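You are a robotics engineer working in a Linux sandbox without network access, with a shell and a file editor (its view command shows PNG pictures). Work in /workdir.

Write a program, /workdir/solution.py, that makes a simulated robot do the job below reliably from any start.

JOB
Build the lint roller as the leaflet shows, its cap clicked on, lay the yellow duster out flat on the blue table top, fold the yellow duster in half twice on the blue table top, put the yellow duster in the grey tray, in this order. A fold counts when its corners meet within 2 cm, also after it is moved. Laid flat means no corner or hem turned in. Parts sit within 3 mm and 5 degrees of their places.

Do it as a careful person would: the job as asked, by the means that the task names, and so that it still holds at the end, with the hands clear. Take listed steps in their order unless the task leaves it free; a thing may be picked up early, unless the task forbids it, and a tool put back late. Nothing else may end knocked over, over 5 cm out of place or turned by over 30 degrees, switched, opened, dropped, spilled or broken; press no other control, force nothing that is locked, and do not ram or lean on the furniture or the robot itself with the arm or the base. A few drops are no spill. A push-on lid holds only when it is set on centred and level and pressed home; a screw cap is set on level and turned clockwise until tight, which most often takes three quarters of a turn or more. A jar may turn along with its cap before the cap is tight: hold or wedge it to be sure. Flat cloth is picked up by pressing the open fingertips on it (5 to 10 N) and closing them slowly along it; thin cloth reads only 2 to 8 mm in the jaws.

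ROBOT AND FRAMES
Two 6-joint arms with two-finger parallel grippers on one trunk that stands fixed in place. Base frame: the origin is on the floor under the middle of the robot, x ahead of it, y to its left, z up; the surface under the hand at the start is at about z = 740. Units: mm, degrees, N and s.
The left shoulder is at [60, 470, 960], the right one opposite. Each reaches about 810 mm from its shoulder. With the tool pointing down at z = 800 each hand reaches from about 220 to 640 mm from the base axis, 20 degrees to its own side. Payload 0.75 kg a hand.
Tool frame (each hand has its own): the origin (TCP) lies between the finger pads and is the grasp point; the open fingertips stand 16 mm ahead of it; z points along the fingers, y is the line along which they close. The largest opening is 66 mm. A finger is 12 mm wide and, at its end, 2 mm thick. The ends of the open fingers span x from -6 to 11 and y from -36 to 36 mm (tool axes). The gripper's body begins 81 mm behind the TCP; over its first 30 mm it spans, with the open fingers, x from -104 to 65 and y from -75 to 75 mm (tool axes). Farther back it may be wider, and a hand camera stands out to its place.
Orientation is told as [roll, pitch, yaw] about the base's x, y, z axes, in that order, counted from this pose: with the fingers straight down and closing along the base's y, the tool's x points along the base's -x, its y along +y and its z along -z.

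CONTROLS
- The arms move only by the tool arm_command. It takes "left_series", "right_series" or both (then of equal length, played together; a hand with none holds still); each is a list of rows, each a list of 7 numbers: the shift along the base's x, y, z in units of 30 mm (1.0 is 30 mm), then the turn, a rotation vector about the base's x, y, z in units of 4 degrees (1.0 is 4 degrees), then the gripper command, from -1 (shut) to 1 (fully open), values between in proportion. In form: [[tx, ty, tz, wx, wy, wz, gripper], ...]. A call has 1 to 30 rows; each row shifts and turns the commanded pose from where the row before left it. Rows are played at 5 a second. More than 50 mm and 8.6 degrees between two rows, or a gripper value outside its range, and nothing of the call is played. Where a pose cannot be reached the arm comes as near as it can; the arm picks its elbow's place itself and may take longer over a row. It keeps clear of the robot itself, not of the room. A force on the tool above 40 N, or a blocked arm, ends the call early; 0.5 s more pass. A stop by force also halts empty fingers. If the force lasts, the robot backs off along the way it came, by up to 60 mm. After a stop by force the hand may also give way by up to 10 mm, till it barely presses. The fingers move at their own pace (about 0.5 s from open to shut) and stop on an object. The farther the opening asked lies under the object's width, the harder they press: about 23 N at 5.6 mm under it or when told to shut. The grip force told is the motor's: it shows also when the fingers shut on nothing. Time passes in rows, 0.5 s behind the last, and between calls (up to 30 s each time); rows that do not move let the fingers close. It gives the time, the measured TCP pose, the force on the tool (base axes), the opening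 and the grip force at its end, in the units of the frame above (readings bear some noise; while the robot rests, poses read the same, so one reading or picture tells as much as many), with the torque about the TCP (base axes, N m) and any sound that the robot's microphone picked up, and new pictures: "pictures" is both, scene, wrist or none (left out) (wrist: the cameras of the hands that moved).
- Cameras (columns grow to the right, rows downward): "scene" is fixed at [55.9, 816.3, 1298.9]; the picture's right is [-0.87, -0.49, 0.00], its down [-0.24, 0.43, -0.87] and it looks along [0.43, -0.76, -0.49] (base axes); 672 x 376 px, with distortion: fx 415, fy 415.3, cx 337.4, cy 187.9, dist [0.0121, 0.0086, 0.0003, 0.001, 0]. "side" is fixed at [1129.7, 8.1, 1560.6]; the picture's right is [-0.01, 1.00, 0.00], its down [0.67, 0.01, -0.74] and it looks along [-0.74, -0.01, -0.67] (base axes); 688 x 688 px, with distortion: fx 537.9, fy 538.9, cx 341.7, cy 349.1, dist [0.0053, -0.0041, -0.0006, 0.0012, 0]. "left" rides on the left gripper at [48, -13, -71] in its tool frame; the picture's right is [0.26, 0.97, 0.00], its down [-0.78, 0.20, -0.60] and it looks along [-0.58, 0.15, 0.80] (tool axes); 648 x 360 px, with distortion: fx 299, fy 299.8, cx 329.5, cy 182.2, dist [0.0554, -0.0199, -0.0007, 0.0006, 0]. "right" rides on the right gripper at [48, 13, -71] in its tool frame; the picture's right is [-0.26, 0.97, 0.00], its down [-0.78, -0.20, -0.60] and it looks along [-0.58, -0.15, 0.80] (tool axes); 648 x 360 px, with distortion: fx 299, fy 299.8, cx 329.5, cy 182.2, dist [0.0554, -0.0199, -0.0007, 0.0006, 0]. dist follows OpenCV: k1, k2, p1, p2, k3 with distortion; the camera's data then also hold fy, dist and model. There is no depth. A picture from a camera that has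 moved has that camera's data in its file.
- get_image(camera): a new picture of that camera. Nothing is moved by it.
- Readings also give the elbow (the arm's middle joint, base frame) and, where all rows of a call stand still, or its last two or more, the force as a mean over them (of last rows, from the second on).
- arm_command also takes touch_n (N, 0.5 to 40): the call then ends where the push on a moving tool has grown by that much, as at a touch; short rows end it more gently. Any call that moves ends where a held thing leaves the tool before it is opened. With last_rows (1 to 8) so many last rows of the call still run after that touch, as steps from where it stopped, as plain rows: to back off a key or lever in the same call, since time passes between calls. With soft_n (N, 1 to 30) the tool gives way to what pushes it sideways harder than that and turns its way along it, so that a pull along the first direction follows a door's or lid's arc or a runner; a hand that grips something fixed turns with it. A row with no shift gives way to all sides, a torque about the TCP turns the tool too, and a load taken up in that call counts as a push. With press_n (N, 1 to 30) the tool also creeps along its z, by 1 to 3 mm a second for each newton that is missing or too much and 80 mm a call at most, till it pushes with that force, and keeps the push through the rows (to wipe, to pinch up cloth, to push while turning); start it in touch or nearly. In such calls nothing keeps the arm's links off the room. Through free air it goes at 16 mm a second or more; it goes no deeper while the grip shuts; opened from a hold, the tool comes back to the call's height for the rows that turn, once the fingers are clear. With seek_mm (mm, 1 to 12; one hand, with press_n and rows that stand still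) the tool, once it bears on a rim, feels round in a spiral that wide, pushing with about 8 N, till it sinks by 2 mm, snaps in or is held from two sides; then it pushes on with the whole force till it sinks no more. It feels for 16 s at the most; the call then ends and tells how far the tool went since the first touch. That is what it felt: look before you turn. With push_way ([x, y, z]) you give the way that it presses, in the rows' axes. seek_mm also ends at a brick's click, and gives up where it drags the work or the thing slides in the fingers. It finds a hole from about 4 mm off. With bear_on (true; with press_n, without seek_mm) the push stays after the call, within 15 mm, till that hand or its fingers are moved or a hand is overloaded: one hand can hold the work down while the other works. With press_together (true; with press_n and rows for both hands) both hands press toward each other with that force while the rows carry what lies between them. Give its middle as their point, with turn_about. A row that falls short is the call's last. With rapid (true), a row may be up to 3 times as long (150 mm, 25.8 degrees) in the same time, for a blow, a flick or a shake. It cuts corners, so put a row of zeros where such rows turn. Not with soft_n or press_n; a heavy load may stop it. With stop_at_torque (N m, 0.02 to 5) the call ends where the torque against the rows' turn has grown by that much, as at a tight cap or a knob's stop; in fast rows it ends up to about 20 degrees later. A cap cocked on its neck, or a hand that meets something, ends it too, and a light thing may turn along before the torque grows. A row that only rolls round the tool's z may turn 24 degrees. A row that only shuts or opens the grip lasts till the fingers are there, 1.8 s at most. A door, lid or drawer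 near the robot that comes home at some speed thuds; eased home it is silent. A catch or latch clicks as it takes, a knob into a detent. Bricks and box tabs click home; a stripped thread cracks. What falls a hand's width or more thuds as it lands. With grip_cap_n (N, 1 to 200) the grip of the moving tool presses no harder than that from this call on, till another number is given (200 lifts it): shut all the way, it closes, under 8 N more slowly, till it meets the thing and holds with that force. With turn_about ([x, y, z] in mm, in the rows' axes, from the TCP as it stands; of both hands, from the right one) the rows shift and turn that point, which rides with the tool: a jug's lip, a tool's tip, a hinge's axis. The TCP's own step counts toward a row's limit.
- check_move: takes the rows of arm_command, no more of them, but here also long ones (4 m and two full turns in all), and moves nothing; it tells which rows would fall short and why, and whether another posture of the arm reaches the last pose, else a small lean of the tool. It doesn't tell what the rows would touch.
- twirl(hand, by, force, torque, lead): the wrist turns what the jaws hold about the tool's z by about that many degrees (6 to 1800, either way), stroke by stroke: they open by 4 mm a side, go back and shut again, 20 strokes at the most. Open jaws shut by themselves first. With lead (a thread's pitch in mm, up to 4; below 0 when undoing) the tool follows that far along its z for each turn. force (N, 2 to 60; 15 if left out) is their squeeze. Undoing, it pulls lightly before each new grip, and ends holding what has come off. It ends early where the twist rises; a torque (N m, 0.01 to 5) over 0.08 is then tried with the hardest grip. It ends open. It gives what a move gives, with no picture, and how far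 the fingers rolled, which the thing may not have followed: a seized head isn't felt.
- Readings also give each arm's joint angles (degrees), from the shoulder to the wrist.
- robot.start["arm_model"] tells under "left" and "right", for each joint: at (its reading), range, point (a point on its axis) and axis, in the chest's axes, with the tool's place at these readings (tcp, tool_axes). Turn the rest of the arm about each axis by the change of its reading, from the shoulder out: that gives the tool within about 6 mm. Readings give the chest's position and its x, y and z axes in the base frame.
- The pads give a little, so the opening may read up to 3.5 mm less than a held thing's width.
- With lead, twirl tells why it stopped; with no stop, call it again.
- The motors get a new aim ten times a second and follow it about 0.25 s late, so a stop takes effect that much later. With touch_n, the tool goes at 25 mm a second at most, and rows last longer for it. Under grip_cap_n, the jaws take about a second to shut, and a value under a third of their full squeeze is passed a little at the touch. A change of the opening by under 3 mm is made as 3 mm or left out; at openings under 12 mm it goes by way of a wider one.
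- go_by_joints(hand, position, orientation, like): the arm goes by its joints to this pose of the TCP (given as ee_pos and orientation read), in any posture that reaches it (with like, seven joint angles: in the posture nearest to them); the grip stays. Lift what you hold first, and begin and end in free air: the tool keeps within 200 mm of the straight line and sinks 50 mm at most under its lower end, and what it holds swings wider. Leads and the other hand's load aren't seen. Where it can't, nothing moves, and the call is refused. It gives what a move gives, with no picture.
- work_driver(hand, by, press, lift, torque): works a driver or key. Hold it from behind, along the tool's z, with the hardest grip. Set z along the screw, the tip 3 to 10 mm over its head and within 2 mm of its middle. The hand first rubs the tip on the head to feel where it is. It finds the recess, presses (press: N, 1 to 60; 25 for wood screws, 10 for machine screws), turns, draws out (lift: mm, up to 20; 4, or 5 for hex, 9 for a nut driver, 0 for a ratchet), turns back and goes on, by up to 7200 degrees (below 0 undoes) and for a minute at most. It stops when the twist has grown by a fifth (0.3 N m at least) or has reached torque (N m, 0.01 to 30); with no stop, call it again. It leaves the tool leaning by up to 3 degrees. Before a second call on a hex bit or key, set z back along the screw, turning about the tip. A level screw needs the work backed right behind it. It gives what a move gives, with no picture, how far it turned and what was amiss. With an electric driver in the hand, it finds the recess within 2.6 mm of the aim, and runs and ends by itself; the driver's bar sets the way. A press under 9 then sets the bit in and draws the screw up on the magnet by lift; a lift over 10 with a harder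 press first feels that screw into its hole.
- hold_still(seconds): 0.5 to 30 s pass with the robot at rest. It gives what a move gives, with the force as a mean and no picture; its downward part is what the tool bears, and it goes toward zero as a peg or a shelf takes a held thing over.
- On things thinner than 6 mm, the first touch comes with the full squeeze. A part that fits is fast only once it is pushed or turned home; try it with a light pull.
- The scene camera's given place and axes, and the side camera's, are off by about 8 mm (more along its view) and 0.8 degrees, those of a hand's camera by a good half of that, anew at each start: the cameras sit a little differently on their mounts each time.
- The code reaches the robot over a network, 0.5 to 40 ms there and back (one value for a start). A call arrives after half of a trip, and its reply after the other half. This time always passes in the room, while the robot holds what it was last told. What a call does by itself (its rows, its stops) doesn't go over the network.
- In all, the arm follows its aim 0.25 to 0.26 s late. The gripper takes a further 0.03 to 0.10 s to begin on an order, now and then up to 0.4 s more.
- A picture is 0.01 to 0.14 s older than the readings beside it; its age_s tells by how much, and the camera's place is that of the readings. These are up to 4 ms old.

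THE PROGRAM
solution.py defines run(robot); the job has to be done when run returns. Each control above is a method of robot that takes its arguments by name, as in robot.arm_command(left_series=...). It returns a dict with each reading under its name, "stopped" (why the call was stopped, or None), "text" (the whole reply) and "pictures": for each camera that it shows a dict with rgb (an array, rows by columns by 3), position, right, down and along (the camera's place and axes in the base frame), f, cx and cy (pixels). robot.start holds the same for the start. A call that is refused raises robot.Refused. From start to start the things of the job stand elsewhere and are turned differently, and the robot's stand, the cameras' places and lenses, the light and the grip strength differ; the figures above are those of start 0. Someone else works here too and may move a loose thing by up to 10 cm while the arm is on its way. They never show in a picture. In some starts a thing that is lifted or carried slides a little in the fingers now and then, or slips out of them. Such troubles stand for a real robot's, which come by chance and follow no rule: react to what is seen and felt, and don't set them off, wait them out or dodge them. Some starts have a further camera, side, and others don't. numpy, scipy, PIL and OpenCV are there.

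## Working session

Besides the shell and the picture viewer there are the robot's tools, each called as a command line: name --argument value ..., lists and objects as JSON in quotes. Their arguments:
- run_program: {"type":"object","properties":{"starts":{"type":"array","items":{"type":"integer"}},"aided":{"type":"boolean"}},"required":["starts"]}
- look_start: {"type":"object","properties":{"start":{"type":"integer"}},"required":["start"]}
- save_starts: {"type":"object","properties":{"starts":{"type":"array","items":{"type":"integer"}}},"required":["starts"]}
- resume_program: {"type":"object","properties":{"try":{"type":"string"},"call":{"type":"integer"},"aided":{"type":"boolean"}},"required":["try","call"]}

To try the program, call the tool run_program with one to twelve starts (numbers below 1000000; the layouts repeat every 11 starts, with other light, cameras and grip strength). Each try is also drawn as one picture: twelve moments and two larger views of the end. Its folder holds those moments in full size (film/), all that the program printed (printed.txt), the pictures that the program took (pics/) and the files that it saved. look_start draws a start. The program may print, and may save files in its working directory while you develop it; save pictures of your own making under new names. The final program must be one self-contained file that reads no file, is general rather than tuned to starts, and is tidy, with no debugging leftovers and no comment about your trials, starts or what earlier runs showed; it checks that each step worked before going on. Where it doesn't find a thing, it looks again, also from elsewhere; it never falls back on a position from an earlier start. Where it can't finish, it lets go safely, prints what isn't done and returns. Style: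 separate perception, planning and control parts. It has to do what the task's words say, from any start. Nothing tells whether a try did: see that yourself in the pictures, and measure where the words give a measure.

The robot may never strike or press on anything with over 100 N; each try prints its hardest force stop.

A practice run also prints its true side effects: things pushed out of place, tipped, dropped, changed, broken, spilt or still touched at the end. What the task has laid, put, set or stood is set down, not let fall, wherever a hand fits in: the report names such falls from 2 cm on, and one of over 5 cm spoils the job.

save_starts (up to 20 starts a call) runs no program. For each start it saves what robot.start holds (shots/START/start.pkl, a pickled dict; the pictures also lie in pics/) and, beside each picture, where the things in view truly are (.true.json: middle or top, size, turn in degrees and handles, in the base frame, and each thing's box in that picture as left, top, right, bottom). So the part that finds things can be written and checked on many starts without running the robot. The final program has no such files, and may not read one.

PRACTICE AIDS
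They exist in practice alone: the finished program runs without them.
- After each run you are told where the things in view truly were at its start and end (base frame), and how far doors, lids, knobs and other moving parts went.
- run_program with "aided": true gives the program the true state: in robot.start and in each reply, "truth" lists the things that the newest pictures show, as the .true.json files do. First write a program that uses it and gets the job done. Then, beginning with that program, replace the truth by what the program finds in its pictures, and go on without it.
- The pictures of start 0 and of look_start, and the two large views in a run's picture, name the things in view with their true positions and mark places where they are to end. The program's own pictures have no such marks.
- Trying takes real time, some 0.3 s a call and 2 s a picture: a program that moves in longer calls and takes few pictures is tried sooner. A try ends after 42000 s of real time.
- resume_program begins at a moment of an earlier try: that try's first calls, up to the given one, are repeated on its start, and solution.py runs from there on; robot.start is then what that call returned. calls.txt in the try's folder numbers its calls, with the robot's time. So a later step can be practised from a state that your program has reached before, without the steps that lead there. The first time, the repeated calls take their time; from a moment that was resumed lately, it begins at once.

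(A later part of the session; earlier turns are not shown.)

```bash
cd /workdir; cat src/i_*.py
```

```text
# ======================================================================================
# The job: handling the duster
# ======================================================================================

PRESS = {"press_n": 8, "push_way": [0.0, 0.0, -1.0]}
FIRM_PRESS = {**PRESS, "press_n": 14}
# While they press, the fingertips creep away from the shoulder by about this much for each newton.
CREEP = 0.55
# What the jaws read on a pleat lies below this for one layer of cloth, and above it for two.
ONE_LAYER = 3.1


def stop(x, y, z, azimuth=0.0, lean=0.0):
    return Pose(np.array([x, y, z], float), tool_axes(azimuth, lean))


def gaze(rig, hand, targets, distance, azimuth):
    """Views of those points of the table that the hand can look at."""
    views = []
    for target in targets:
        pose = plan_gaze(rig.scene, rig.arms[hand], target, distance, azimuth)
        if pose is None: note('no gaze',hand,target) #D
        if pose is not None:
            rig.travel(hand, pose, opening=OPEN)
            views.append(rig.look(hand))
            views[-1].mask(rig.scene.blocks())
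    return views


def look_over(rig, hand, targets, azimuth, z=CLOTH_Z):
    """The duster's silhouette, from views of the targets or else of the whole table."""
    views = gaze(rig, hand, targets, 400, azimuth)
    cloth = Silhouette(views, *CLOTH_AREA, 2.0, z)
    if cloth.area < 3000:
        views += gaze(rig, hand, [(x, -SIDES[hand] * y) for y in (0, 350) for x in (260, 400, 540)], 400, azimuth)
        cloth = Silhouette(views, *CLOTH_AREA, 2.0, z)
    show(cloth,'over') #D
    if cloth.area < 3000:
        raise Setback("the duster isn't in sight")
    return cloth


def holds_cloth(rig, hand):
    return rig.openings[hand] == SHUT and rig.width(hand) > 0.8


def check_hold(rig, hands=HANDS):
    if not all(holds_cloth(rig, hand) for hand in hands):
        note('LOST',[rig.width(h) for h in hands]) #D
        raise Setback("the duster has slipped out of the fingers")


def line_between(rig):
    return line_through({hand: rig.tips(hand) for hand in HANDS})


def creep(rig, hand, press):
    """How far a press on the table drives a hand's fingertips away from its shoulder."""
    return at_height(CREEP * press["press_n"] * toward(rig.arms[hand].outward(rig.tips(hand))), 0)


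def touch_down(rig, poses, rise=8):
    """Bring the open fingertips from just above down on the cloth; from the given rise on, they feel their way.

    Returns the places over which they began to feel.
    """
    poses = {hand: pose.shifted(rise * UP - creep(rig, hand, PRESS) / 2) for hand, pose in poses.items()}
    for more in (16, 4):
        rig.move_all({hand: pose.shifted(more * UP) for hand, pose in poses.items()}, 8, rest=0)
    for hand, pose in poses.items():
        rig.settle(hand, pose, 1.5, 3)
    places = {hand: rig.tips(hand) for hand in poses}
    rig.grip(poses, PINCH_OPENING, 8 + rise // 4, grip_cap_n=200, **PRESS)
    return places


def rolled(pose, by):
    """A pose turned about the level line that runs between its fingertips."""
    return tips_at(pose.to_world(TIPS), rot(by * unit(np.cross(pose.R[:, 1], UP))) @ pose.R)


def level(rig, places):
    """Press firmly at given places, and roll the hands until both their fingertips bear.

    A fingertip that only touches moves just the top layer.
    """
    rig.play({hand: [rig.pose(hand).shifted(creep(rig, hand, PRESS) - creep(rig, hand, FIRM_PRESS))] for hand in places},
             4, **FIRM_PRESS)
    steps = dict.fromkeys(places, 0.0)
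    log={h:[] for h in places} #D
    for _ in range(10):
        paths = {}
        for hand, place in places.items():
            torque, last = rig.torque(hand) @ unit(np.cross(rig.pose(hand).R[:, 1], UP)), steps[hand]
            miss, roll = at_height(place - rig.tips(hand), 0), 0.0
            log[hand].append(f'{np.degrees(np.arcsin(rig.pose(hand).R[2,1])):.1f}:{torque*100:.0f}:{norm(miss):.0f}') #D
            if abs(torque) > (0.14 if abs(last) != 0.2 else 0.25):
                roll = steps[hand] = np.sign(torque) * (max(abs(last) / 2, 0.2) if last * torque < 0 else abs(last) or 0.8)
            if roll or norm(miss) > 3:
                paths[hand] = [rolled(rig.pose(hand), roll).shifted(0.7 * miss * (norm(miss) > 2))]
        if not paths:
            break
        rig.play(dict.fromkeys(places, []) | paths, 2, **FIRM_PRESS)
    for h,l in log.items(): note('level',h,' '.join(l)) #D


def gather(rig, hands, shift=(0, 0), press=PRESS):
    """Close the pressing fingertips along the cloth while the hands shift, and take the press off them."""
    shares = np.linspace(0, 1, 13)[1:]
    paths = {hand: [rig.pose(hand).shifted(share * at_height(shift, 0)) for share in shares] for hand in hands}
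    stopped = rig.play(paths, 0, SHUT, gradually=True, **press)
    rig.grip(hands, SHUT, 4 if stopped else 2)
    note('  gathered',[rig.width(h) for h in hands],[rig.tips(h) for h in hands]) #D
    places = {hand: rig.tips(hand) for hand in hands}
    for _ in range(4):
        rig.move_all({hand: rig.pose(hand).shifted(at_height(places[hand] - rig.tips(hand), 6) + creep(rig, hand, press) / 4)
                      for hand in hands}, rest=0)
        note('   up',[rig.tips(h)-places[h] for h in hands]) #D


def pinch(rig, hand, pose):
    """Pinch up a pleat of cloth. Returns whether the fingers hold it."""
    rig.travel(hand, pose.shifted(45 * UP), opening=PINCH_OPENING)
    touch_down(rig, {hand: pose})
    a=rig.pose(hand); f=rig.force(hand)[2] #D
    gather(rig, [hand])
    note('pinch',hand,pose.to_world(TIPS)[:2],'az',round(wrap(heading(pose.R[:,1])-90)),'lean',round(lean_of(pose)),a.p-pose.p,'F',f,'w',rig.width(hand)) #D
    return holds_cloth(rig, hand)


def take_tip(rig, hand, tip, way, azimuths=None):
    """Look closely at a tip of the duster that points a given way, and pinch it."""
    arm = rig.arms[hand]
    outward = arm.outward(tip)
    for attempt in range(3):
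        targets = [tip - 20 * way + ahead * toward(outward) for ahead in (-35, 35)]
        near = Silhouette(gaze(rig, hand, targets, 240, outward), tip - 120, tip + 120, 1.0)
        rim = near.rim[near.sure & (norm(near.rim - tip) < 60)]
        if not len(rim):
            show(near,'nothing') #D
            break
        tip = rim[(rim @ way).argmax()]
        pose = plan_pinch(rig.scene, arm, near, tip - 10 * attempt * way,
                          outward + np.arange(-110, 111, 10) if azimuths is None else azimuths)
        show(near,'near',[tip]+([] if pose is None else [pose.to_world(TIPS+[0,y,0])[:2] for y in (-23,23)])) #D
        if pose is None:
            break
        if pinch(rig, hand, pose):
            return
    note('take_tip failed',hand) #D
    raise Setback("a tip of the duster can't be pinched")


def release(rig, hands, opening=PINCH_OPENING):
    """Open the fingers slowly and draw them off the cloth."""
    rig.grip(hands, opening, 1 + int(opening / 6.5), gradually=True)
    rig.move_all({hand: backed_off(rig.pose(hand), 80) for hand in hands}, 12)


def bring_to_height(rig, hands, height):
    rig.lead({hand: [Pose(at_height(rig.tips(hand), TABLE_Z + height), rig.pose(hand).R)] for hand in hands}, 15)


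def clear_hands(rig):
    """Set down what the hands still hold of the duster, and take them out of the way."""
    holding_hands = [hand for hand in HANDS if holds_cloth(rig, hand)]
    if holding_hands:
        bring_to_height(rig, holding_hands, 45)
        release(rig, holding_hands)
    park(rig, sorted(HANDS, key=lambda hand: -rig.tips(hand)[2]))


def tauten(rig, most):
    """Move the hands apart until the cloth pulls at them. Returns the span at which it is just straight."""
    pulls = []
    while line_between(rig).span < most:
        along = at_height(toward(line_between(rig).angle), 0)
        rig.play({hand: [rig.pose(hand).shifted(4 * side * along)] for hand, side in SIDES.items()}, 0)
        check_hold(rig)
        pulls.append((rig.force("right") - rig.force("left")) @ along / 2)
        if len(pulls) > 2 and pulls[-1] > min(pulls[1:]) + 3 or len(pulls) > 60:
            break
    note('  pulls',round(line_between(rig).span),np.array(pulls[-12:])) #D
    return line_between(rig).span - 6


# ======================================================================================
# The job: spreading the duster
# ======================================================================================

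class Spreading:
    """Brings the duster from a heap to lie flat.

    The tail of a cloth that was hung up and then drawn out along the table is one of its corners,
    and the hem across from one that is held straight hangs free. So each grip leads to a better one.
    """

    def __init__(self, rig):
        self.rig = rig
        self.near, self.middle = plan_ground(rig.scene)
        self.by_hem = False

    def both(self, *places):
        """Lead both hands through places: how far from the near side, at which height, how far apart."""
        def stop_for(side, x, z, span):
            turn, lean = (90, leans_apart(span)[0]) if self.by_hem else (25, 0)
            return stop(self.near + x, self.middle + side * span / 2, TABLE_Z + z, -side * turn, lean)

        places = np.vstack([places[:1]] + [np.linspace(a, b, 4)[1:] for a, b in zip(places, places[1:])])
        stops = {hand: [stop_for(side, *place) for place in places] for hand, side in SIDES.items()}
        stops["left"] = [given_room(self.rig.scene, self.rig.arms["left"], place, np.array([0, -1, 0]))
                         for place in stops["left"]]
        self.rig.lead(stops)
        check_hold(self.rig)

    def hang_up(self):
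        """Lift the duster clear of the table and straighten it between the hands. Returns their span."""
        rig, span = self.rig, np.clip(line_between(self.rig).span - 15, 210, 290 if self.by_hem else 230)
        bring_to_height(rig, HANDS, 140)
        self.both((150, 280, span), (150, 390, span))
        span=tauten(rig, 375); duster(rig,tag=f'taut {span:.0f}'); return span #D
        return tauten(rig, 375)

    def look(self, *aheads):
        return look_over(self.rig, "right", [(self.near + ahead, self.middle - 20) for ahead in aheads], 15)

    def take_heap(self):
        """Take the duster by the right hand at the first of its tips that can be pinched."""
        for turn in (0, 60, -60, 130, -130):
            heap = self.look(70, 210, 350)
            way = toward(self.rig.arms["right"].outward(heap.centre()) + 180 + turn)
            try:
                return take_tip(self.rig, "right", heap.tip(way), way)
            except Setback:
                continue
        raise Setback("the duster can't be picked up")

    def draw_out(self):
        """Draw the duster out to the right by the right hand, and give its tail to the left hand."""
        rig, x, y = self.rig, self.near + 110, max(self.middle, -90)
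        bring_to_height(rig, ["right"], 210)
        rig.lead({"right": [stop(x, y, 1130, 50), stop(x, y + 90, 1240, 55)]}, 35, rest=4)
        duster(rig,tag='hang') #D
        rig.lead({"right": [stop(x, y + 150, 1205, 55), stop(x, y + 60, 1060, 50), stop(x, y - 100, 920, 45),
                            stop(x, y - 270, 830, 45)]})
        duster(rig,tag='drawn') #D
        check_hold(rig, ["right"])
        strip = look_over(rig, "left", [(x, y + 160), (x, y + 20)], -80)
        hold = rig.tips("right")[:2]
        tail = strip.rim[norm(strip.rim - hold).argmax()]
        take_tip(rig, "left", tail, unit(tail - hold))

    def take_tail(self, span):
        """Draw the duster out toward the robot and give its tail to the right hand."""
        slack = np.clip(span - 60, 220, 280)
        self.both((350, 375, span), (320, 290, span), (195, 135, span), (90, 60, slack), (34, 18, slack))
        duster(self.rig,tag='toward') #D
        release(self.rig, ["right"])
        take_tip(self.rig, "right", self.look(170, 310).tip(toward(-10)), toward(-10))
        self.by_hem = False

    def lay_free_hem(self, span):
        """Lay the lower part of the duster out on the near side, and let go of it."""
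        self.both((-5, 355, span), (10, 335, span), (110, 295, span), (190, 262, span), (290, 165, span),
                  (280, 100, 250), (260, 22, 250))
        duster(self.rig,tag='away') #D
        release(self.rig, HANDS)
        park(self.rig, ["left"])

    def take_hem(self, cloth):
        """Take the duster's two near corners."""
        tips = {hand: cloth.tip(toward(180 - 45 * side)) for hand, side in SIDES.items()}
        line = line_through(tips)
        note('hem',*tips.values(),round(line.span)) #D
        if line.span < 200:
            raise Setback("the duster's hem doesn't lie open")
        for hand in HANDS[::-1]:
            take_tip(self.rig, hand, tips[hand], toward(line.angle + 90 - 45 * SIDES[hand]),
                     line.inward(hand) + (np.arange(-30, 31, 10) if line.span < 300 else np.zeros(1)))
        self.by_hem = True

    def lay_flat(self, span):
        """Lay the duster out toward the robot, and smooth the pleats out of the corners that were held."""
        rig = self.rig
        self.both((400, 345, span), (392, 322, span), (340, 285, span), (215, 140, span), (120, 58, span), (56, 14, span))
        duster(rig,tag='laid') #D
        rig.grip(HANDS, SHUT, 8, **PRESS)
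        rig.move_all({hand: rig.pose(hand).shifted([-PINCH_OPENING / 2 - 2, 0, 0]) for hand in HANDS}, 2.5,
                     rest=0, opening=PINCH_OPENING + 4, gradually=True, **PRESS)
        rig.move_all({hand: rig.pose(hand).shifted(80 * UP) for hand in HANDS}, 10)
        park(rig, ["left"])

    def is_flat(self, cloth):
        corners = cloth.corners()
        cut, stray = rim_faults(cloth, corners)
        duster(self.rig,tag=f'FLAT? sides {sides_of(corners)} cut {cut:.1f} stray {stray:.1f} area {cloth.area/350**2:.3f}') #D
        return np.abs(sides_of(corners) - CLOTH_SIZE - 3).max() < 13 and cut < 12 and stray < 9

    def run(self):
        """Returns the middle of the flat duster."""
        self.take_heap()
        self.draw_out()
        self.take_tail(self.hang_up())
        fresh = False
        for _ in range(9):
            span = self.hang_up()
            budget() #D
            if span > 355:
                self.take_tail(span)
                fresh = False
            elif fresh and span > 312 and max(map(self.rig.width, HANDS)) < ONE_LAYER + 0.6:
                self.lay_flat(span)
                cloth = self.look(40, 175, 310)
                if self.is_flat(cloth):
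                    return cloth.centre()
                self.take_hem(cloth)
                fresh = False
            else:
                self.lay_free_hem(span)
                self.take_hem(self.look(80, 210))
                fresh = True
        raise Setback("the duster doesn't come to lie flat")
```

```bash
cd /workdir; cat src/e_planning.py | sed -n 230,520p; cat src/f_control.py
```

```text
            rating = rate(scene, arm, poses, [body.name]) + 5 * min(placing, 0)
            options.append((rating - 0.3 * abs(lean - leans[0]) * (rating > 0), grasp))
    return max(options, key=lambda option: option[0])


# ======================================================================================
# Planning: looking at, pinching and leading the duster
# ======================================================================================

# The fingers hide most of a hand camera's picture; its clear band lies this far ahead of the tool's z.
BAND = 17
PINCH_OPENING = 44.0
LEANS = (0, 6, -6, 12, -12, 18, -18, 24, -24, 28, 32, 36, 40, 45)
SIDES = {"left": 1, "right": -1}


def plan_gaze(scene, arm, target, distance, azimuth):
    """A pose whose camera has a point of the table in its clear band, from as straight above as it can."""
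    options, points = [], hand_points(arm, OPEN)
    for slant, turn in product(range(0, 61, 5), (0, -25, 25, -50, 50)):
        axes = tool_axes(azimuth + turn, slant - BAND)
        camera = at_height(target, TABLE_Z) - distance * tool_axes(azimuth + turn, slant)[:, 2]
        options.append((slant + 0.6 * abs(turn), Pose(camera - axes @ arm.mount.p, axes)))
    for _, pose in sorted(options, key=lambda option: option[0]):
        if arm.at_ease(pose) and arm.leeway(pose) > 3 and scene.room(arm, pose, points) > 25:
            return pose
    return None


def suits(scene, arm, pose):
    """Whether the hand can come down to a pose on the table with its fingers open for a pinch."""
    skip = ["tray"] if scene.in_tray([pose.to_world(TIPS)], 50) else []
    poses = pose, pose.shifted(40 * UP)
    return (all(arm.at_ease(pose) and arm.leeway(pose) > 3 for pose in poses)
            and all(scene.room(arm, pose, hand_points(arm, PINCH_OPENING), skip) > 6 for pose in poses))


def plan_stance(scene, arm, place, azimuth, leans=LEANS):
    """The tool's pose with the first of the leans at which both fingertips can stand at a place, or None."""
    poses = (tips_at(at_height(place, TABLE_Z), tool_axes(azimuth, lean)) for lean in leans)
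    return next((pose for pose in poses if suits(scene, arm, pose)), None)


def lean_of(pose):
    return np.degrees(np.arccos(np.clip(-pose.R[2, 2], -1, 1)))


def plan_pinch(scene, arm, silhouette, tip, azimuths):
    """The tool's pose that pinches the cloth as near to a tip of it as there is room for, or None.

    Both fingertips are to stand on the cloth; where it is narrow, they may stand astride of it.
    """
    offsets = np.moveaxis(np.mgrid[-70:71:2.0, -70:71:2.0], 0, -1).reshape(-1, 2)
    costs = []
    for azimuth in azimuths:
        feet = np.array([x * toward(azimuth) + y * (PINCH_OPENING / 2 + 1) * toward(azimuth + 90)
                         for y in (0, -1, 1) for x in (-4, 4)])
        depths = silhouette.inside(tip + offsets[:, None] + feet)
        margin, astride = depths.min(1), np.where(depths[:, :2].min(1) > 5, 50, np.inf)
        costs.append(norm(offsets) + np.where(margin < 2, astride, 4 * np.maximum(6 - margin, 0)))
    turns = np.abs(np.subtract.outer(azimuths, azimuths))
    costs = np.array(costs) + 0.03 * np.abs(azimuths - np.mean(azimuths))[:, None]
    best_cost, best = np.inf, None
    for _ in range(150):
        turn, spot = np.unravel_index(costs.argmin(), costs.shape)
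        if costs[turn, spot] >= best_cost:
            break
        pose = plan_stance(scene, arm, tip + offsets[spot], azimuths[turn])
        if pose is not None and costs[turn, spot] + 0.25 * lean_of(pose) < best_cost:
            best_cost, best = costs[turn, spot] + 0.25 * lean_of(pose), pose
        costs[np.ix_(turns[turn] < 15, norm(offsets - offsets[spot]) < 5)] = np.inf
    return best


def within_reach(arm, point, axes):
    """The tool's pose with its tips at a point, tipped outward from the axes no more than the reach asks."""
    side = at_height(toward(arm.outward(point) - 90), 0)
    low, high = 0.0, 85 - lean_of(Pose(point, axes))
    if arm.at_ease(tips_at(point, axes)):
        return tips_at(point, axes)
    for _ in range(9):
        tilt = (low + high) / 2
        low, high = (low, tilt) if arm.at_ease(tips_at(point, rot(tilt * side) @ axes)) else (tilt, high)
    return tips_at(point, rot(high * side) @ axes)


def given_room(scene, arm, stop, way):
    """A stop of the shut fingers, moved along a way by as little as keeps the hand clear of the things on the table."""
    scene, points = copy(scene), hand_points(arm, 4)
    scene.arms = {}
    return max((stop.shifted(by * way) for by in range(0, 61, 10)),
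               key=lambda moved: min(scene.room(arm, within_reach(arm, *moved), points), 18) - 0.05 * norm(moved.p - stop.p))


def plan_lead(arms, starts, stops, pace):
    """Paths on which the hands' tips go in step from stop to stop; a stop is a pose of the tips."""
    fine = {hand: [starts[hand]] for hand in stops}
    lasts = {hand: Pose(starts[hand].to_world(TIPS), starts[hand].R) for hand in stops}
    for goals in zip(*stops.values()):
        goals = dict(zip(stops, goals))
        count = max(len(straight(lasts[hand], goals[hand], 4, 1)) for hand in stops)
        for hand, share in product(stops, np.arange(1, count + 1) / count):
            fine[hand].append(within_reach(arms[hand], *between(lasts[hand], goals[hand], share)))
        lasts = goals
    steps = np.array([[a.step_to(b) for a, b in zip(path, path[1:])] for path in fine.values()])
    rows = np.r_[0, np.cumsum(np.maximum(norm(steps[..., :3]) / pace, norm(steps[..., 3:]) / 5.5).max(0))]
    picked = np.interp(np.linspace(0, rows[-1], int(rows[-1]) + 2)[1:], rows, np.arange(len(rows)))
    return {hand: [between(path[int(k)], path[int(np.ceil(k))], k % 1) for k in picked] for hand, path in fine.items()}


# The free square of the table: the x of its near side and the y of its middle.
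Ground = namedtuple("Ground", "near middle")


def plan_ground(scene):
    """The square beside the tray that leaves the most room to the tray and to the other things."""
    near, first = max(scene.front + 20, 226), scene.tray.p[1] + (TRAY_SIZE + CLOTH_SIZE) / 2
    square = box_points((near, near + CLOTH_SIZE), (-CLOTH_SIZE / 2, CLOTH_SIZE / 2), (CLOTH_Z, CLOTH_Z))

    def crowding(gap):
        others = scene.distance(square + [0, first + gap, 0], ["tray"]).min()
        return (40 - gap) ** 2 + (40 - np.clip(others, 0, 40)) ** 2

    return Ground(near, first + min(range(12, 39, 2), key=crowding))


class Line(namedtuple("Line", "centre angle span")):
    """A level line between the hands: its middle, its heading from the right hand to the left, and its length."""

    def end(self, hand):
        return self.centre + SIDES[hand] * self.span / 2 * toward(self.angle)

    def inward(self, hand):
        return self.angle + 90 * (1 + SIDES[hand])

    def azimuth(self, hand):
        """On a long line both hands face to the right, so that they can turn far; on a short one they stand back to back."""
        return self.angle + 180 * (self.span > CLOTH_SIZE / 2 or hand == "right")

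    def leans(self):
        """Pairs of leans for the left and the right hand that keep them apart, the best first."""
        if self.span > CLOTH_SIZE / 2:
            return sorted(product(LEANS, repeat=2), key=norm)
        return [(-10 - more, -8 + more) for more in (0, 4, -4, 8)]

    def stops(self, way, steps, leans=None):
        """For both hands, a stop for each step: a shift along the way and a height over the table."""
        return {hand: [Pose(at_height(self.end(hand) + shift * way, TABLE_Z + height), tool_axes(self.azimuth(hand), lean))
                       for shift, height in steps] for hand, lean in zip(HANDS, leans or self.leans()[0])}


def leans_apart(span):
    """The leans that keep two hands apart that face each other over a span."""
    return [lean for lean in LEANS if toward(lean) @ [115, -112] < span / 2 - 32] or LEANS[-1:]


def line_through(ends):
    left, right = (ends[hand][:2] for hand in HANDS)
    return Line((left + right) / 2, heading(left - right), norm(left - right))


def swing(start, goal, height):
    """The stops on which the hands go level from one line to another, keeping their distance."""
    lines = [Line(*(a + share * (b - a) for a, b in zip(start, goal))) for share in np.linspace(0, 1, 9)[1:]]
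    return {hand: [line.stops(toward(0), [(0, height)])[hand][0] for line in lines] for hand in HANDS}


# The duster is carried by a flap of this width along an edge.
FLAP = 20.0
# How far from the corners the hands take an edge of the open duster and the end of the strip, whose fold is on the right.
MARGINS = {1: {"left": 15, "right": 15}, 2: {"left": 15, "right": 30}}
# The least x at which a hand can close along x with level fingertips.
NEAREST_GRIP = 266.0
# The x to which the hands draw the duster's near edge before they carry it over.
DRAW_BACK = 185.0
# A flap is stroked flat over this length.
SWEEP = 45.0
# The steps along which the strip that hangs from its hems is laid down, and how far its middle then lies behind the hands.
RAMP = [(-165, 175), (-155, 140), (-110, 100), (-45, 55), (0, 20)]
STRIP_TRAIL = CLOTH_SIZE / 4 - FLAP - 6


def ease_of(scene, arms, stops, apart=True):
    """How well both hands get through their stops: the least of their room and leeway, and their arms' distance."""
    worst = np.inf
    for places in zip(*stops.values()):
        poses = {hand: within_reach(arms[hand], *place) for hand, place in zip(stops, places)}
        scene.arms = {hand: arms[hand].capsules(pose) for hand, pose in poses.items() if apart}
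        for (hand, pose), place in zip(poses.items(), places):
            arm, tipped = arms[hand], norm(rotvec(pose.R @ place.R.T))
            worst = min(worst, scene.room(arm, pose, hand_points(arm, 10)[::3]) - 8, 2 * arm.leeway(pose) - 6, 60 - tipped)
    return worst


def edge_stance(edge, inward, tilt, azimuth, lean):
    """The tool's pose with one fingertip a flap's width within an edge of the duster and the other, lower by a tilt, outside."""
    return tips_at(at_height(edge + (FLAP - PINCH_OPENING / 2) * inward, TABLE_Z + PINCH_OPENING / 2 * toward(max(-tilt, 0))[1]),
                   rot(tilt * at_height(toward(heading(inward) - 90), 0)) @ tool_axes(azimuth, lean))


def end_of(corners, way):
    """The two corners of a rectangle that lie farthest along a way, by the hand on whose side they lie."""
    return dict(zip(HANDS, sorted(corners[np.argsort(corners @ way)[2:]], key=lambda corner: -corner[1])))


def grip_line(ends, margins):
    """The line between the points at which the hands take an edge with given ends."""
    along = toward(line_through(ends).angle)
    return line_through({hand: ends[hand] - side * margins[hand] * along for hand, side in SIDES.items()})


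def plan_edge_grip(scene, arms, ends, margins, inward, layers):
    """The first and the last poses in which both hands take an edge of the duster near its ends, or None.

    Close to the robot's base, the hands tip away from it and push the edge ahead with their inner fingertips.
    """
    scene, line = copy(scene), grip_line(ends, margins)
    scene.arms = {}
    push = max(NEAREST_GRIP + PINCH_OPENING / 2 - FLAP - min(line.end(hand)[0] for hand in HANDS), 0)

    @cache
    def stances(hand, lean):
        last = edge_stance(line.end(hand) + push * inward, inward, 1.5 * layers, line.azimuth(hand), lean)
        firsts = (edge_stance(line.end(hand), inward, 1.5 * layers - less, line.azimuth(hand), lean) for less in range(0, 28, 3))
        if suits(scene, arms[hand], last):
            return next(((first, last) for first in firsts if suits(scene, arms[hand], first)), None)
        return None

    for leans in line.leans():
        if all(map(stances, HANDS, leans)):
            return [dict(zip(HANDS, poses)) for poses in zip(*map(stances, HANDS, leans))]
    return None


def landing_line(ends, overhangs, span, gain):
    """Where to set down a carried edge so that its corners come to lie on the ends of the far edge."""
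    way = toward(line_through(ends).angle - 90)
    line = line_through({hand: ends[hand] - (overhangs[hand][0] + gain) * way for hand in HANDS})
    # Where the right end is a fold, only the corners on the left have to meet.
    spare = line.span - span - overhangs["left"][1] - overhangs["right"][1]
    inset = overhangs["left"][1] + (spare / 2 if span > CLOTH_SIZE / 2 else 0)
    return Line(line.end("left") - (inset + span / 2) * toward(line.angle), line.angle, span)


def can_fold_strip(scene, arms, centre, way):
    """Whether a strip that lies along a way, give or take a little, can be taken at its near end and carried over."""
    across = toward(heading(way) + 90)
    for miss in product((-7, 7), repeat=2):
        ends = {hand: centre + miss - CLOTH_SIZE / 2 * way + side * CLOTH_SIZE / 4 * across for hand, side in SIDES.items()}
        if plan_edge_grip(scene, arms, ends, MARGINS[2], way, 2) is None:
            return False
    line = grip_line(ends, MARGINS[2])
    back = (DRAW_BACK - line.centre[0]) / way[0]
    return ease_of(copy(scene), arms, line.stops(way, [(back, 135), (back + 230, 20)]), False) > 0


def laying_leans(arms, line):
    """The least leans at which the hands reach the ends of a line on the table with level fingertips."""
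    return [next((lean for lean in range(0, 45, 4) if arms[hand].at_ease(tips_at(
        at_height(line.end(hand), TABLE_Z + 20), tool_axes(line.azimuth(hand), lean)))), 45) for hand in HANDS]


def plan_laying(scene, arms):
    """The line on which the hands are to set down the hems of the turned strip, so that it can be folded again."""
    scene, options = copy(scene), []
    for angle, x, y in product(range(156, 197, 6), range(400, 470, 6), range(-200, -40, 8)):
        way, centre = toward(angle - 90), np.array([x, y])
        line = Line(centre + STRIP_TRAIL * way, angle, CLOTH_SIZE - sum(MARGINS[1].values()))
        cloth = centre + np.array([a * way + b * CLOTH_SIZE / 2 * toward(angle)
                                   for a in (-105, 0, 90) for b in np.linspace(-1, 1, 7)])
        gap = min(scene.distance(np.insert(cloth, 2, CLOTH_Z, 1)).min(), cloth[:, 0].min() - scene.front + 15)
        strain = sum(max(norm(line.end(hand) + shift * way - arms[hand].shoulder[:2]) - reach, 0) ** 2
                     for hand in HANDS for shift, reach in ((0, 620), (RAMP[0][0], 680)))
        if gap > 0:
            options.append((strain / 400 + max(25 - gap, 0) ** 2 / 8 + 0.3 * abs(angle - 180), line, way))
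    best, tried = (-np.inf, None), 0
    for _, line, way in sorted(options, key=lambda option: option[0]):
        scene.arms = {}
        if can_fold_strip(scene, arms, line.centre - STRIP_TRAIL * way, toward(line.angle + 180)):
            ease = ease_of(scene, arms, line.stops(way, RAMP + [(SWEEP, 20)], laying_leans(arms, line)))
            best, tried = max(best, (ease, line), key=lambda pair: pair[0]), tried + 1
        if best[0] > 0 or tried > 40:
            break
    LAST[0]=max(best[0],-999) #D
    return best[1]


# ======================================================================================
# Control
# ======================================================================================

class Rig:
    """Moves the hands to true poses and takes their pictures.

    Every move starts from where the tool is read to be, so the joints' lag never adds up.
    """

    # How far the command of each joint must turn back before friction lets the joint follow.
    DEAD_BAND = np.array([0.6, 0.9, 0.9, 0.1, 0.1, 0.1])

    def __init__(self, robot):
        self.robot, self.reply = robot, robot.start
        self.arms = {hand: Arm(hand) for hand in HANDS}
        self.openings = {hand: OPEN if self.width(hand) > 60 else SHUT for hand in HANDS}
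        self.ways = {hand: np.zeros(6) for hand in HANDS}
        self.held = dict.fromkeys(HANDS)
        self.heard = []
        self.scene = Scene()

    def pose(self, hand):
        return self.arms[hand].corrected(*self.arms[hand].reading(self.reply))

    def tips(self, hand):
        return self.pose(hand).to_world(TIPS)

    def width(self, hand):
        return self.reply[hand + "_grip_width"]

    def force(self, hand):
        return np.array(self.reply.get(hand + "_mean force", self.reply[hand + "_force"]))

    def torque(self, hand):
        return np.array(self.reply[hand + "_ft_torque"])

    def _rows(self, hand, path, count, opening, gradually):
        arm = self.arms[hand]
        angles = [arm.joints(pose) - arm.offsets for pose in [self.pose(hand)] + list(path)]
        told, first_ways, turning = [arm.pose(angles[0])], self.ways[hand], angles[0]
        for q in angles[1:]:
            moved = np.abs(q - turning) > 0.04
            self.ways[hand] = np.where(moved, np.sign(q - turning), self.ways[hand])
            turning = np.where(moved, q, turning)
            told.append(arm.pose(q + (self.ways[hand] - first_ways) * self.DEAD_BAND / 2))
        told += told[-1:] * (count - len(path))
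        last = self.openings[hand] = self.openings[hand] if opening is None else opening
        first = self.width(hand) if gradually else last
        return np.array([np.r_[(b.p - a.p) / 30, rotvec(b.R @ a.R.T) / 4, width / 33 - 1]
                         for a, b, width in zip(told, told[1:], np.linspace(first, last, count))])

    def play(self, paths, rest=1, opening=None, gradually=False, **options):
        """Lead the hands along their paths, one pose a row. Returns why it was stopped, if it was.

        The fingers go to the opening at once, or gradually over all the rows.
        """
        count = max(map(len, paths.values())) + rest
        rows = {hand: self._rows(hand, path, count, opening, gradually) for hand, path in paths.items()}
        # Rows that are longer than the robot takes are split.
        parts = 1 + int(max(max(norm(r[:, :3]).max() / 1.62, norm(r[:, 3:6]).max() / 2.1) for r in rows.values()))
        rows = {hand: np.repeat(r / np.r_[[parts] * 6, 1], parts, 0).tolist() for hand, r in rows.items()}
        for first in range(0, count * parts, 30):
            series = {hand + "_series": r[first:first + 30] for hand, r in rows.items()}
            self.reply = self.robot.arm_command(**series, **options)
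            self.heard.append(str(self.reply.get("heard", "")))
            if self.reply["stopped"]:
                break
        self.scene.arms = {hand: arm.capsules(self.pose(hand)) for hand, arm in self.arms.items()}
        return self.reply["stopped"]

    def move_all(self, goals, pace=40.0, **options):
        return self.play({hand: straight(self.pose(hand), goal, pace) for hand, goal in goals.items()}, **options)

    def move(self, hand, goal, pace=40.0, **options):
        return self.move_all({hand: goal}, pace, **options)

    def shift(self, hand, by, **options):
        return self.move(hand, self.pose(hand).shifted(by), **options)

    def grip(self, hands, opening, rest=2, **options):
        return self.play(dict.fromkeys(hands, []), rest, opening, **options)

    def travel(self, hand, goal, **options):
        """Go to a pose that may be far off, clear of the things on the table."""
        arm, held = self.arms[hand], self.held[hand]
        points = hand_points(arm, self.width(hand), held)
        path = plan_route(self.scene, arm, self.pose(hand), goal, points, 28.0 if held else 38.0)
        return self.play({hand: path}, **options)

    def lead(self, stops, pace=25.0, **options):
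        """Lead the tips of one or both hands in step through their stops."""
        paths = plan_lead(self.arms, {hand: self.pose(hand) for hand in stops}, stops, pace)
        r=self.play(paths, **options) #D
        for h in stops: #D
            if norm(self.tips(h)-stops[h][-1].p)>22: note('SHORT',h,self.tips(h),stops[h][-1].p) #D
        return r #D
        return self.play(paths, **options)

    def settle(self, hand, goal, within=1.0, tries=8):
        """Take up the joints' friction until the tool is at the goal."""
        for _ in range(tries):
            step = self.pose(hand).step_to(goal)
            if norm(step[:3]) < within and norm(step[3:]) < within:
                return
            self.move(hand, goal, rest=0)

    def look(self, hand, **options):
        """A picture of the hand's camera, once the arm is at rest."""
        self.play({hand: []}, pictures="wrist", **options)
        return View(self.arms[hand], self.reply["pictures"][hand], self.reply)
```

```bash
cd /workdir; cat src/d_cloth.py; cat dev/x_n1.py; cat dev/cl.py; cat lay.sh mk.sh
```

```text
# ======================================================================================
# Perception: the duster
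# ======================================================================================

CLOTH_SIZE = 350.0
CLOTH_Z = TABLE_Z + 1.5
CLOTH_AREA = (150, -660), (790, 440)
# Red lines divide the duster into six strips each way, so one of them runs along its middle.
LINE_SPACING = CLOTH_SIZE / 6


class Silhouette:
    """Where the views show the duster over the table; what any of them shows bare is left out."""

    def __init__(self, views, low, high, pitch, z=CLOTH_Z):
        grid = level_grid(low, high, z, pitch)
        self.low, self.pitch = grid[0, 0, :2], pitch
        cloth, bare = np.zeros((2, *grid.shape[:2]), np.float32)
        for view in views:
            pixels, yellow = view.project(grid), view.colours["yellow"]
            cloth = np.maximum(cloth, view.sample(yellow * view.free, pixels))
            bare = np.maximum(bare, view.sample((1 - yellow) * view.free * np.maximum(
                view.colours["table"], view.colours["lit"]), pixels))
        mask = cv2.morphologyEx(((cloth > 0.5) & (bare < 0.5)).astype(np.uint8), cv2.MORPH_OPEN, np.ones((2, 2)))
        contours = cv2.findContours(mask, cv2.RETR_EXTERNAL, cv2.CHAIN_APPROX_NONE)[0]
        contour = max(contours, key=cv2.contourArea, default=np.zeros((1, 1, 2), np.int32))
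        self.mask = cv2.drawContours(np.zeros_like(mask), [contour], 0, 1, -1)
        self.depth = pitch * (cv2.distanceTransform(self.mask, cv2.DIST_L2, 5) - 0.5)
        self.area = pitch ** 2 * cv2.contourArea(contour)
        columns, rows = contour[:, 0].T
        self.rim = grid[rows, columns, :2]
        # Where the rim has no bare table next to it, the duster may go on out of sight.
        size = 2 * int(np.ceil(5 / pitch)) + 1
        self.sure = cv2.dilate(bare, np.ones((size, size), np.uint8))[rows, columns] > 0.5
        self.views,self.grid=views,grid #D

    def inside(self, points):
        """How far the points lie within the rim."""
        cells = ((points - self.low) / self.pitch).astype(np.float32).reshape(len(points), -1, 2)
        return cv2.remap(self.depth, cells[..., 1], cells[..., 0], cv2.INTER_LINEAR).reshape(points.shape[:-1])

    def centre(self):
        return self.low + self.pitch * np.argwhere(self.mask).mean(0)

    def tip(self, way):
        """The point of the rim that lies farthest along a direction."""
        return self.rim[(self.rim @ way).argmax()]

    def corners(self):
        """The corners, counterclockwise, of the four straight lines that fit the rim best."""
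        corners = cv2.boxPoints(cv2.minAreaRect(self.rim.astype(np.float32))).astype(float)
        corners = corners[np.argsort([heading(corner - corners.mean(0)) for corner in corners])]
        for reach in (25, 10, 5):
            lines = []
            for a, b in zip(corners, np.roll(corners, -1, 0)):
                share = (self.rim - a) @ (b - a) / norm(b - a) ** 2
                points = self.rim[self.sure & (distance_to_segment(self.rim, a, b) < reach) & (np.abs(share - 0.5) < 0.46)]
                points = points if len(points) > 10 else np.array([a, b])
                dx, dy, x, y = cv2.fitLine(points.astype(np.float32), cv2.DIST_HUBER, 1.0, 0.01, 0.01).ravel()
                lines.append([dy, -dx, dx * y - dy * x])
            meets = np.cross(np.roll(lines, 1, 0), lines)
            if np.abs(meets[:, 2]).min() < 0.5:
                break
            corners = meets[:, :2] / meets[:, 2:]
        return corners


def sides_of(corners):
    return norm(np.roll(corners, -1, 0) - corners)


def rim_faults(silhouette, corners):
    """How far the worst corner is cut off, and how far the rim strays from the sides between the corners."""
    rim = silhouette.rim[silhouette.sure]
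    stray = np.min([distance_to_segment(rim, a, b) for a, b in zip(corners, np.roll(corners, -1, 0))], 0)
    return max(norm(rim - corner).min() for corner in corners), np.percentile(stray, 99)


def side_along(corners, direction):
    """The side of a rectangle, as a vector, that points most nearly in a direction."""
    return max(np.roll(corners, -1, 0) - corners, key=lambda side: unit(side) @ direction)


def cloth_pixels(view, place, azimuth, alongs, acrosses):
    """The pixels of a grid on the cloth round a place: rows along the azimuth, columns across it."""
    points = place + alongs[:, None, None] * toward(azimuth) + acrosses[:, None] * toward(azimuth + 90)
    return view.project(np.insert(points, 2, CLOTH_Z, 2))


def find_edge(view, place, azimuth):
    """How far from a place, along the azimuth, the duster begins; None if that doesn't show."""
    alongs = np.arange(-45, 20, 0.5)
    pixels = cloth_pixels(view, place, azimuth, alongs, np.arange(-12.0, 13))
    steps = view.sample((2 * view.colours["yellow"] - 1) * view.free, pixels).mean(1)
    edge = np.cumsum(steps).argmin()
    return alongs[edge] if steps[:edge].sum() < -5 and steps[edge:].sum() > 10 else None


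def find_corner(view, guess, ways):
    """The duster's corner near a guessed place, from which its sides run two given ways; None if it doesn't show."""
    edges = [find_edge(view, guess + 12 * a + 16 * b, heading(a)) for a, b in (ways, ways[::-1])]
    return None if None in edges else guess + sum((12 + edge) * way for edge, way in zip(edges, ways))


def line_strength(view, place, azimuth, alongs, acrosses):
    """How clearly a red line runs along the azimuth at each of the offsets across it."""
    redness = np.log((view.smooth[..., 0] + 8) / (view.smooth[..., 1] + 8))
    pixels = [cloth_pixels(view, place, azimuth, alongs, acrosses + side) for side in (0, -5, 5)]
    here, *beside = (view.sample(redness, p) for p in pixels)
    weight = np.min([view.sample(view.colours["yellow"] * view.free, p) for p in pixels], 0)
    ridge = (here - 0.25 * np.min(beside, 0) - 0.75 * np.max(beside, 0)) * weight
    return np.convolve(ridge.sum(0) / np.maximum(weight.sum(0), 6), np.ones(5) / 5, "same")


def find_middle(view, place, azimuth):
    """How far across the azimuth the nearest red line lies from a place on the flat duster, or None."""
    offsets = np.arange(-26, 26.1, 0.5)
    strength = sum(share * line_strength(view, place, azimuth, np.arange(-6.0, 25), offsets + k * LINE_SPACING)
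                   for k, share in ((-1, 0.2), (0, 0.6), (1, 0.2)))
    LAST[0]=strength.max() #D
    return offsets[strength.argmax()] if strength.max() > 0.02 else None
def main(rig,spy):
    V=dict(ck='036_start58/ck_flat',steps='1u2t',centre=None); V.update(VARIANT); globals().update({k:v for k,v in V.items() if k.isupper()})
    restore(rig,f'/workdir/runs/{V["ck"]}.pkl'); centre=np.array(V['centre']) if V['centre'] else own(rig).mean(0)
    try:
        if 'p' in V['steps']:
            # push the flat duster forward by pinching its far part
            c=own(rig); ends=end_of(c,toward(0)); line=line_through({h:ends[h]+[-120,-14*SIDES[h]] for h in HANDS})
            poses={h:plan_stance(rig.scene,rig.arms[h],line.end(h),-90) for h in HANDS}
            for h in HANDS: rig.travel(h,backed_off(poses[h],42),opening=PINCH_OPENING)
            touch_down(rig,poses); rig.move_all({h:rig.pose(h).shifted([V.get('push',34),0,0]) for h in HANDS},4,**PRESS)
            rig.move_all({h:backed_off(rig.pose(h),60) for h in HANDS},10); park(rig); checkpoint(rig,'flat'); centre=duster(rig,tag='pushed')[:,:2].mean(0)
        if '1' in V['steps']: centre=fold(rig,centre,1); checkpoint(rig,'fold1'); note(centre); gaps(rig,'=FOLD1')
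        if 'u' in V['steps']: centre=turn_strip(rig,centre); checkpoint(rig,'turned'); note(centre); gaps(rig,'=TURNED')
        if '2' in V['steps']: centre=fold(rig,centre,2); checkpoint(rig,'fold2'); note(centre); gaps(rig,'=FOLD2')
        if 't' in V['steps']: put_in_tray(rig,centre); gaps(rig,'=TRAY')
    except Setback as e: note('SETBACK',e)


def duster(rig,cam='side',tag=''):
    rig.robot.get_image(camera='side' if 'side' in rig.robot.start['pictures'] else 'scene'); t=SPY[0].truth.get('duster')
    if t is None: note(tag); return np.zeros((4,3))
    note(tag,[[int(x) for x in c] for c in t['own_corners']],'open',t['lies_open'],'top',t['top_z'],{k:v for k,v in t.items() if k not in('name','centre','corners','top_z','own_corners','lies_open')} or '')
    return np.array(t['own_corners'])
def START(): return int(os.getcwd().split('start')[-1])
def show(sil,tag,marks=(),corners=True):
    im=np.zeros((*sil.mask.shape,3),np.float32); w=np.zeros(sil.mask.shape,np.float32)
    for v in sil.views:
        px=v.project(sil.grid); ray=unit(sil.grid-v.camera.p); k=v.sample(v.free.astype(np.float32),px)*ray[...,2]**2
        better=k>w; im[better]=v.sample(v.smooth,px)[better]; w=np.maximum(w,k)
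    s=2 if sil.pitch>=1 else 1
    im=cv2.resize((255*(im/255)**0.8).astype(np.uint8),None,fx=s,fy=s,interpolation=cv2.INTER_CUBIC); f=lambda p:tuple(int(round(u)) for u in ((np.asarray(p)[:2]-sil.low)/sil.pitch+.5)[::-1]*s)
    for p,k in zip(sil.rim[::3],sil.sure[::3]): im[f(p)[::-1][0]%im.shape[0],f(p)[::-1][1]%im.shape[1]]=(0,0,255) if k else (255,0,255)
    for p in marks: cv2.circle(im,f(p),3,(255,0,0),-1)
    if corners and 'duster' in SPY[0].truth:
        for p in SPY[0].truth['duster']['own_corners']: cv2.circle(im,f(p),5,(0,255,0),1)
    if sil.pitch>1.5 and sil.area>0:
        c=f(sil.centre()); im=cv2.getRectSubPix(im,(520,520),c)
    cv2.imwrite(f'sil_{SPY[0].n:03d}_{tag}.png',im[::-1,::-1,::-1])
def RUN(): return int(os.getcwd().split('/')[-1].split('_')[0])
def own(rig):
    rig.robot.get_image(camera='side'); return np.array(SPY[0].truth['duster']['own_corners'])[:,:2]
LIMIT=4200
def budget():
    if time.time()-SPY[0].t0>LIMIT: raise Failure('dev time limit')
def gaps(rig,tag):
    c=duster(rig,tag=tag); note('GAPS',np.sort(norm(c[:,None,:2]-c[None,:,:2])[np.triu_indices(4,1)]).round(),'rel',(c-c.mean(0)).round().astype(int).tolist()); return c
#!/bin/sh
cd /workdir; (echo "VARIANT=$1"; cat ${2:-dev/x_lay.py}) > dev/_v.py; ./mk.sh dev/_v.py
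#!/bin/sh
cd /workdir && cat dev/cl.py "$1" > dev/_x.py && python3 build.py dev/_x.py && python3 -c "import ast;ast.parse(open('/workdir/solution.py').read())" && echo built
```

```bash
cd /workdir; ls runs | tail -15; for r in 064 065 066 067 068 069 070 071; do echo "== $r"; grep -hE "overhangs|gathered|pressed|shut |landed|=FOLD|LOST" runs/${r}_*/printed.txt | cut -c1-260; done
```

```text
057_start58
058_start58
059_start58
060_start58
061_start58
062_start58
063_start58
064_start58
065_start58
066_start58
067_start58
068_start58
069_start58
070_start58
071_start58
== 064
== 065
== 066
== 067
== 068
== 069
== 070
== 071
```

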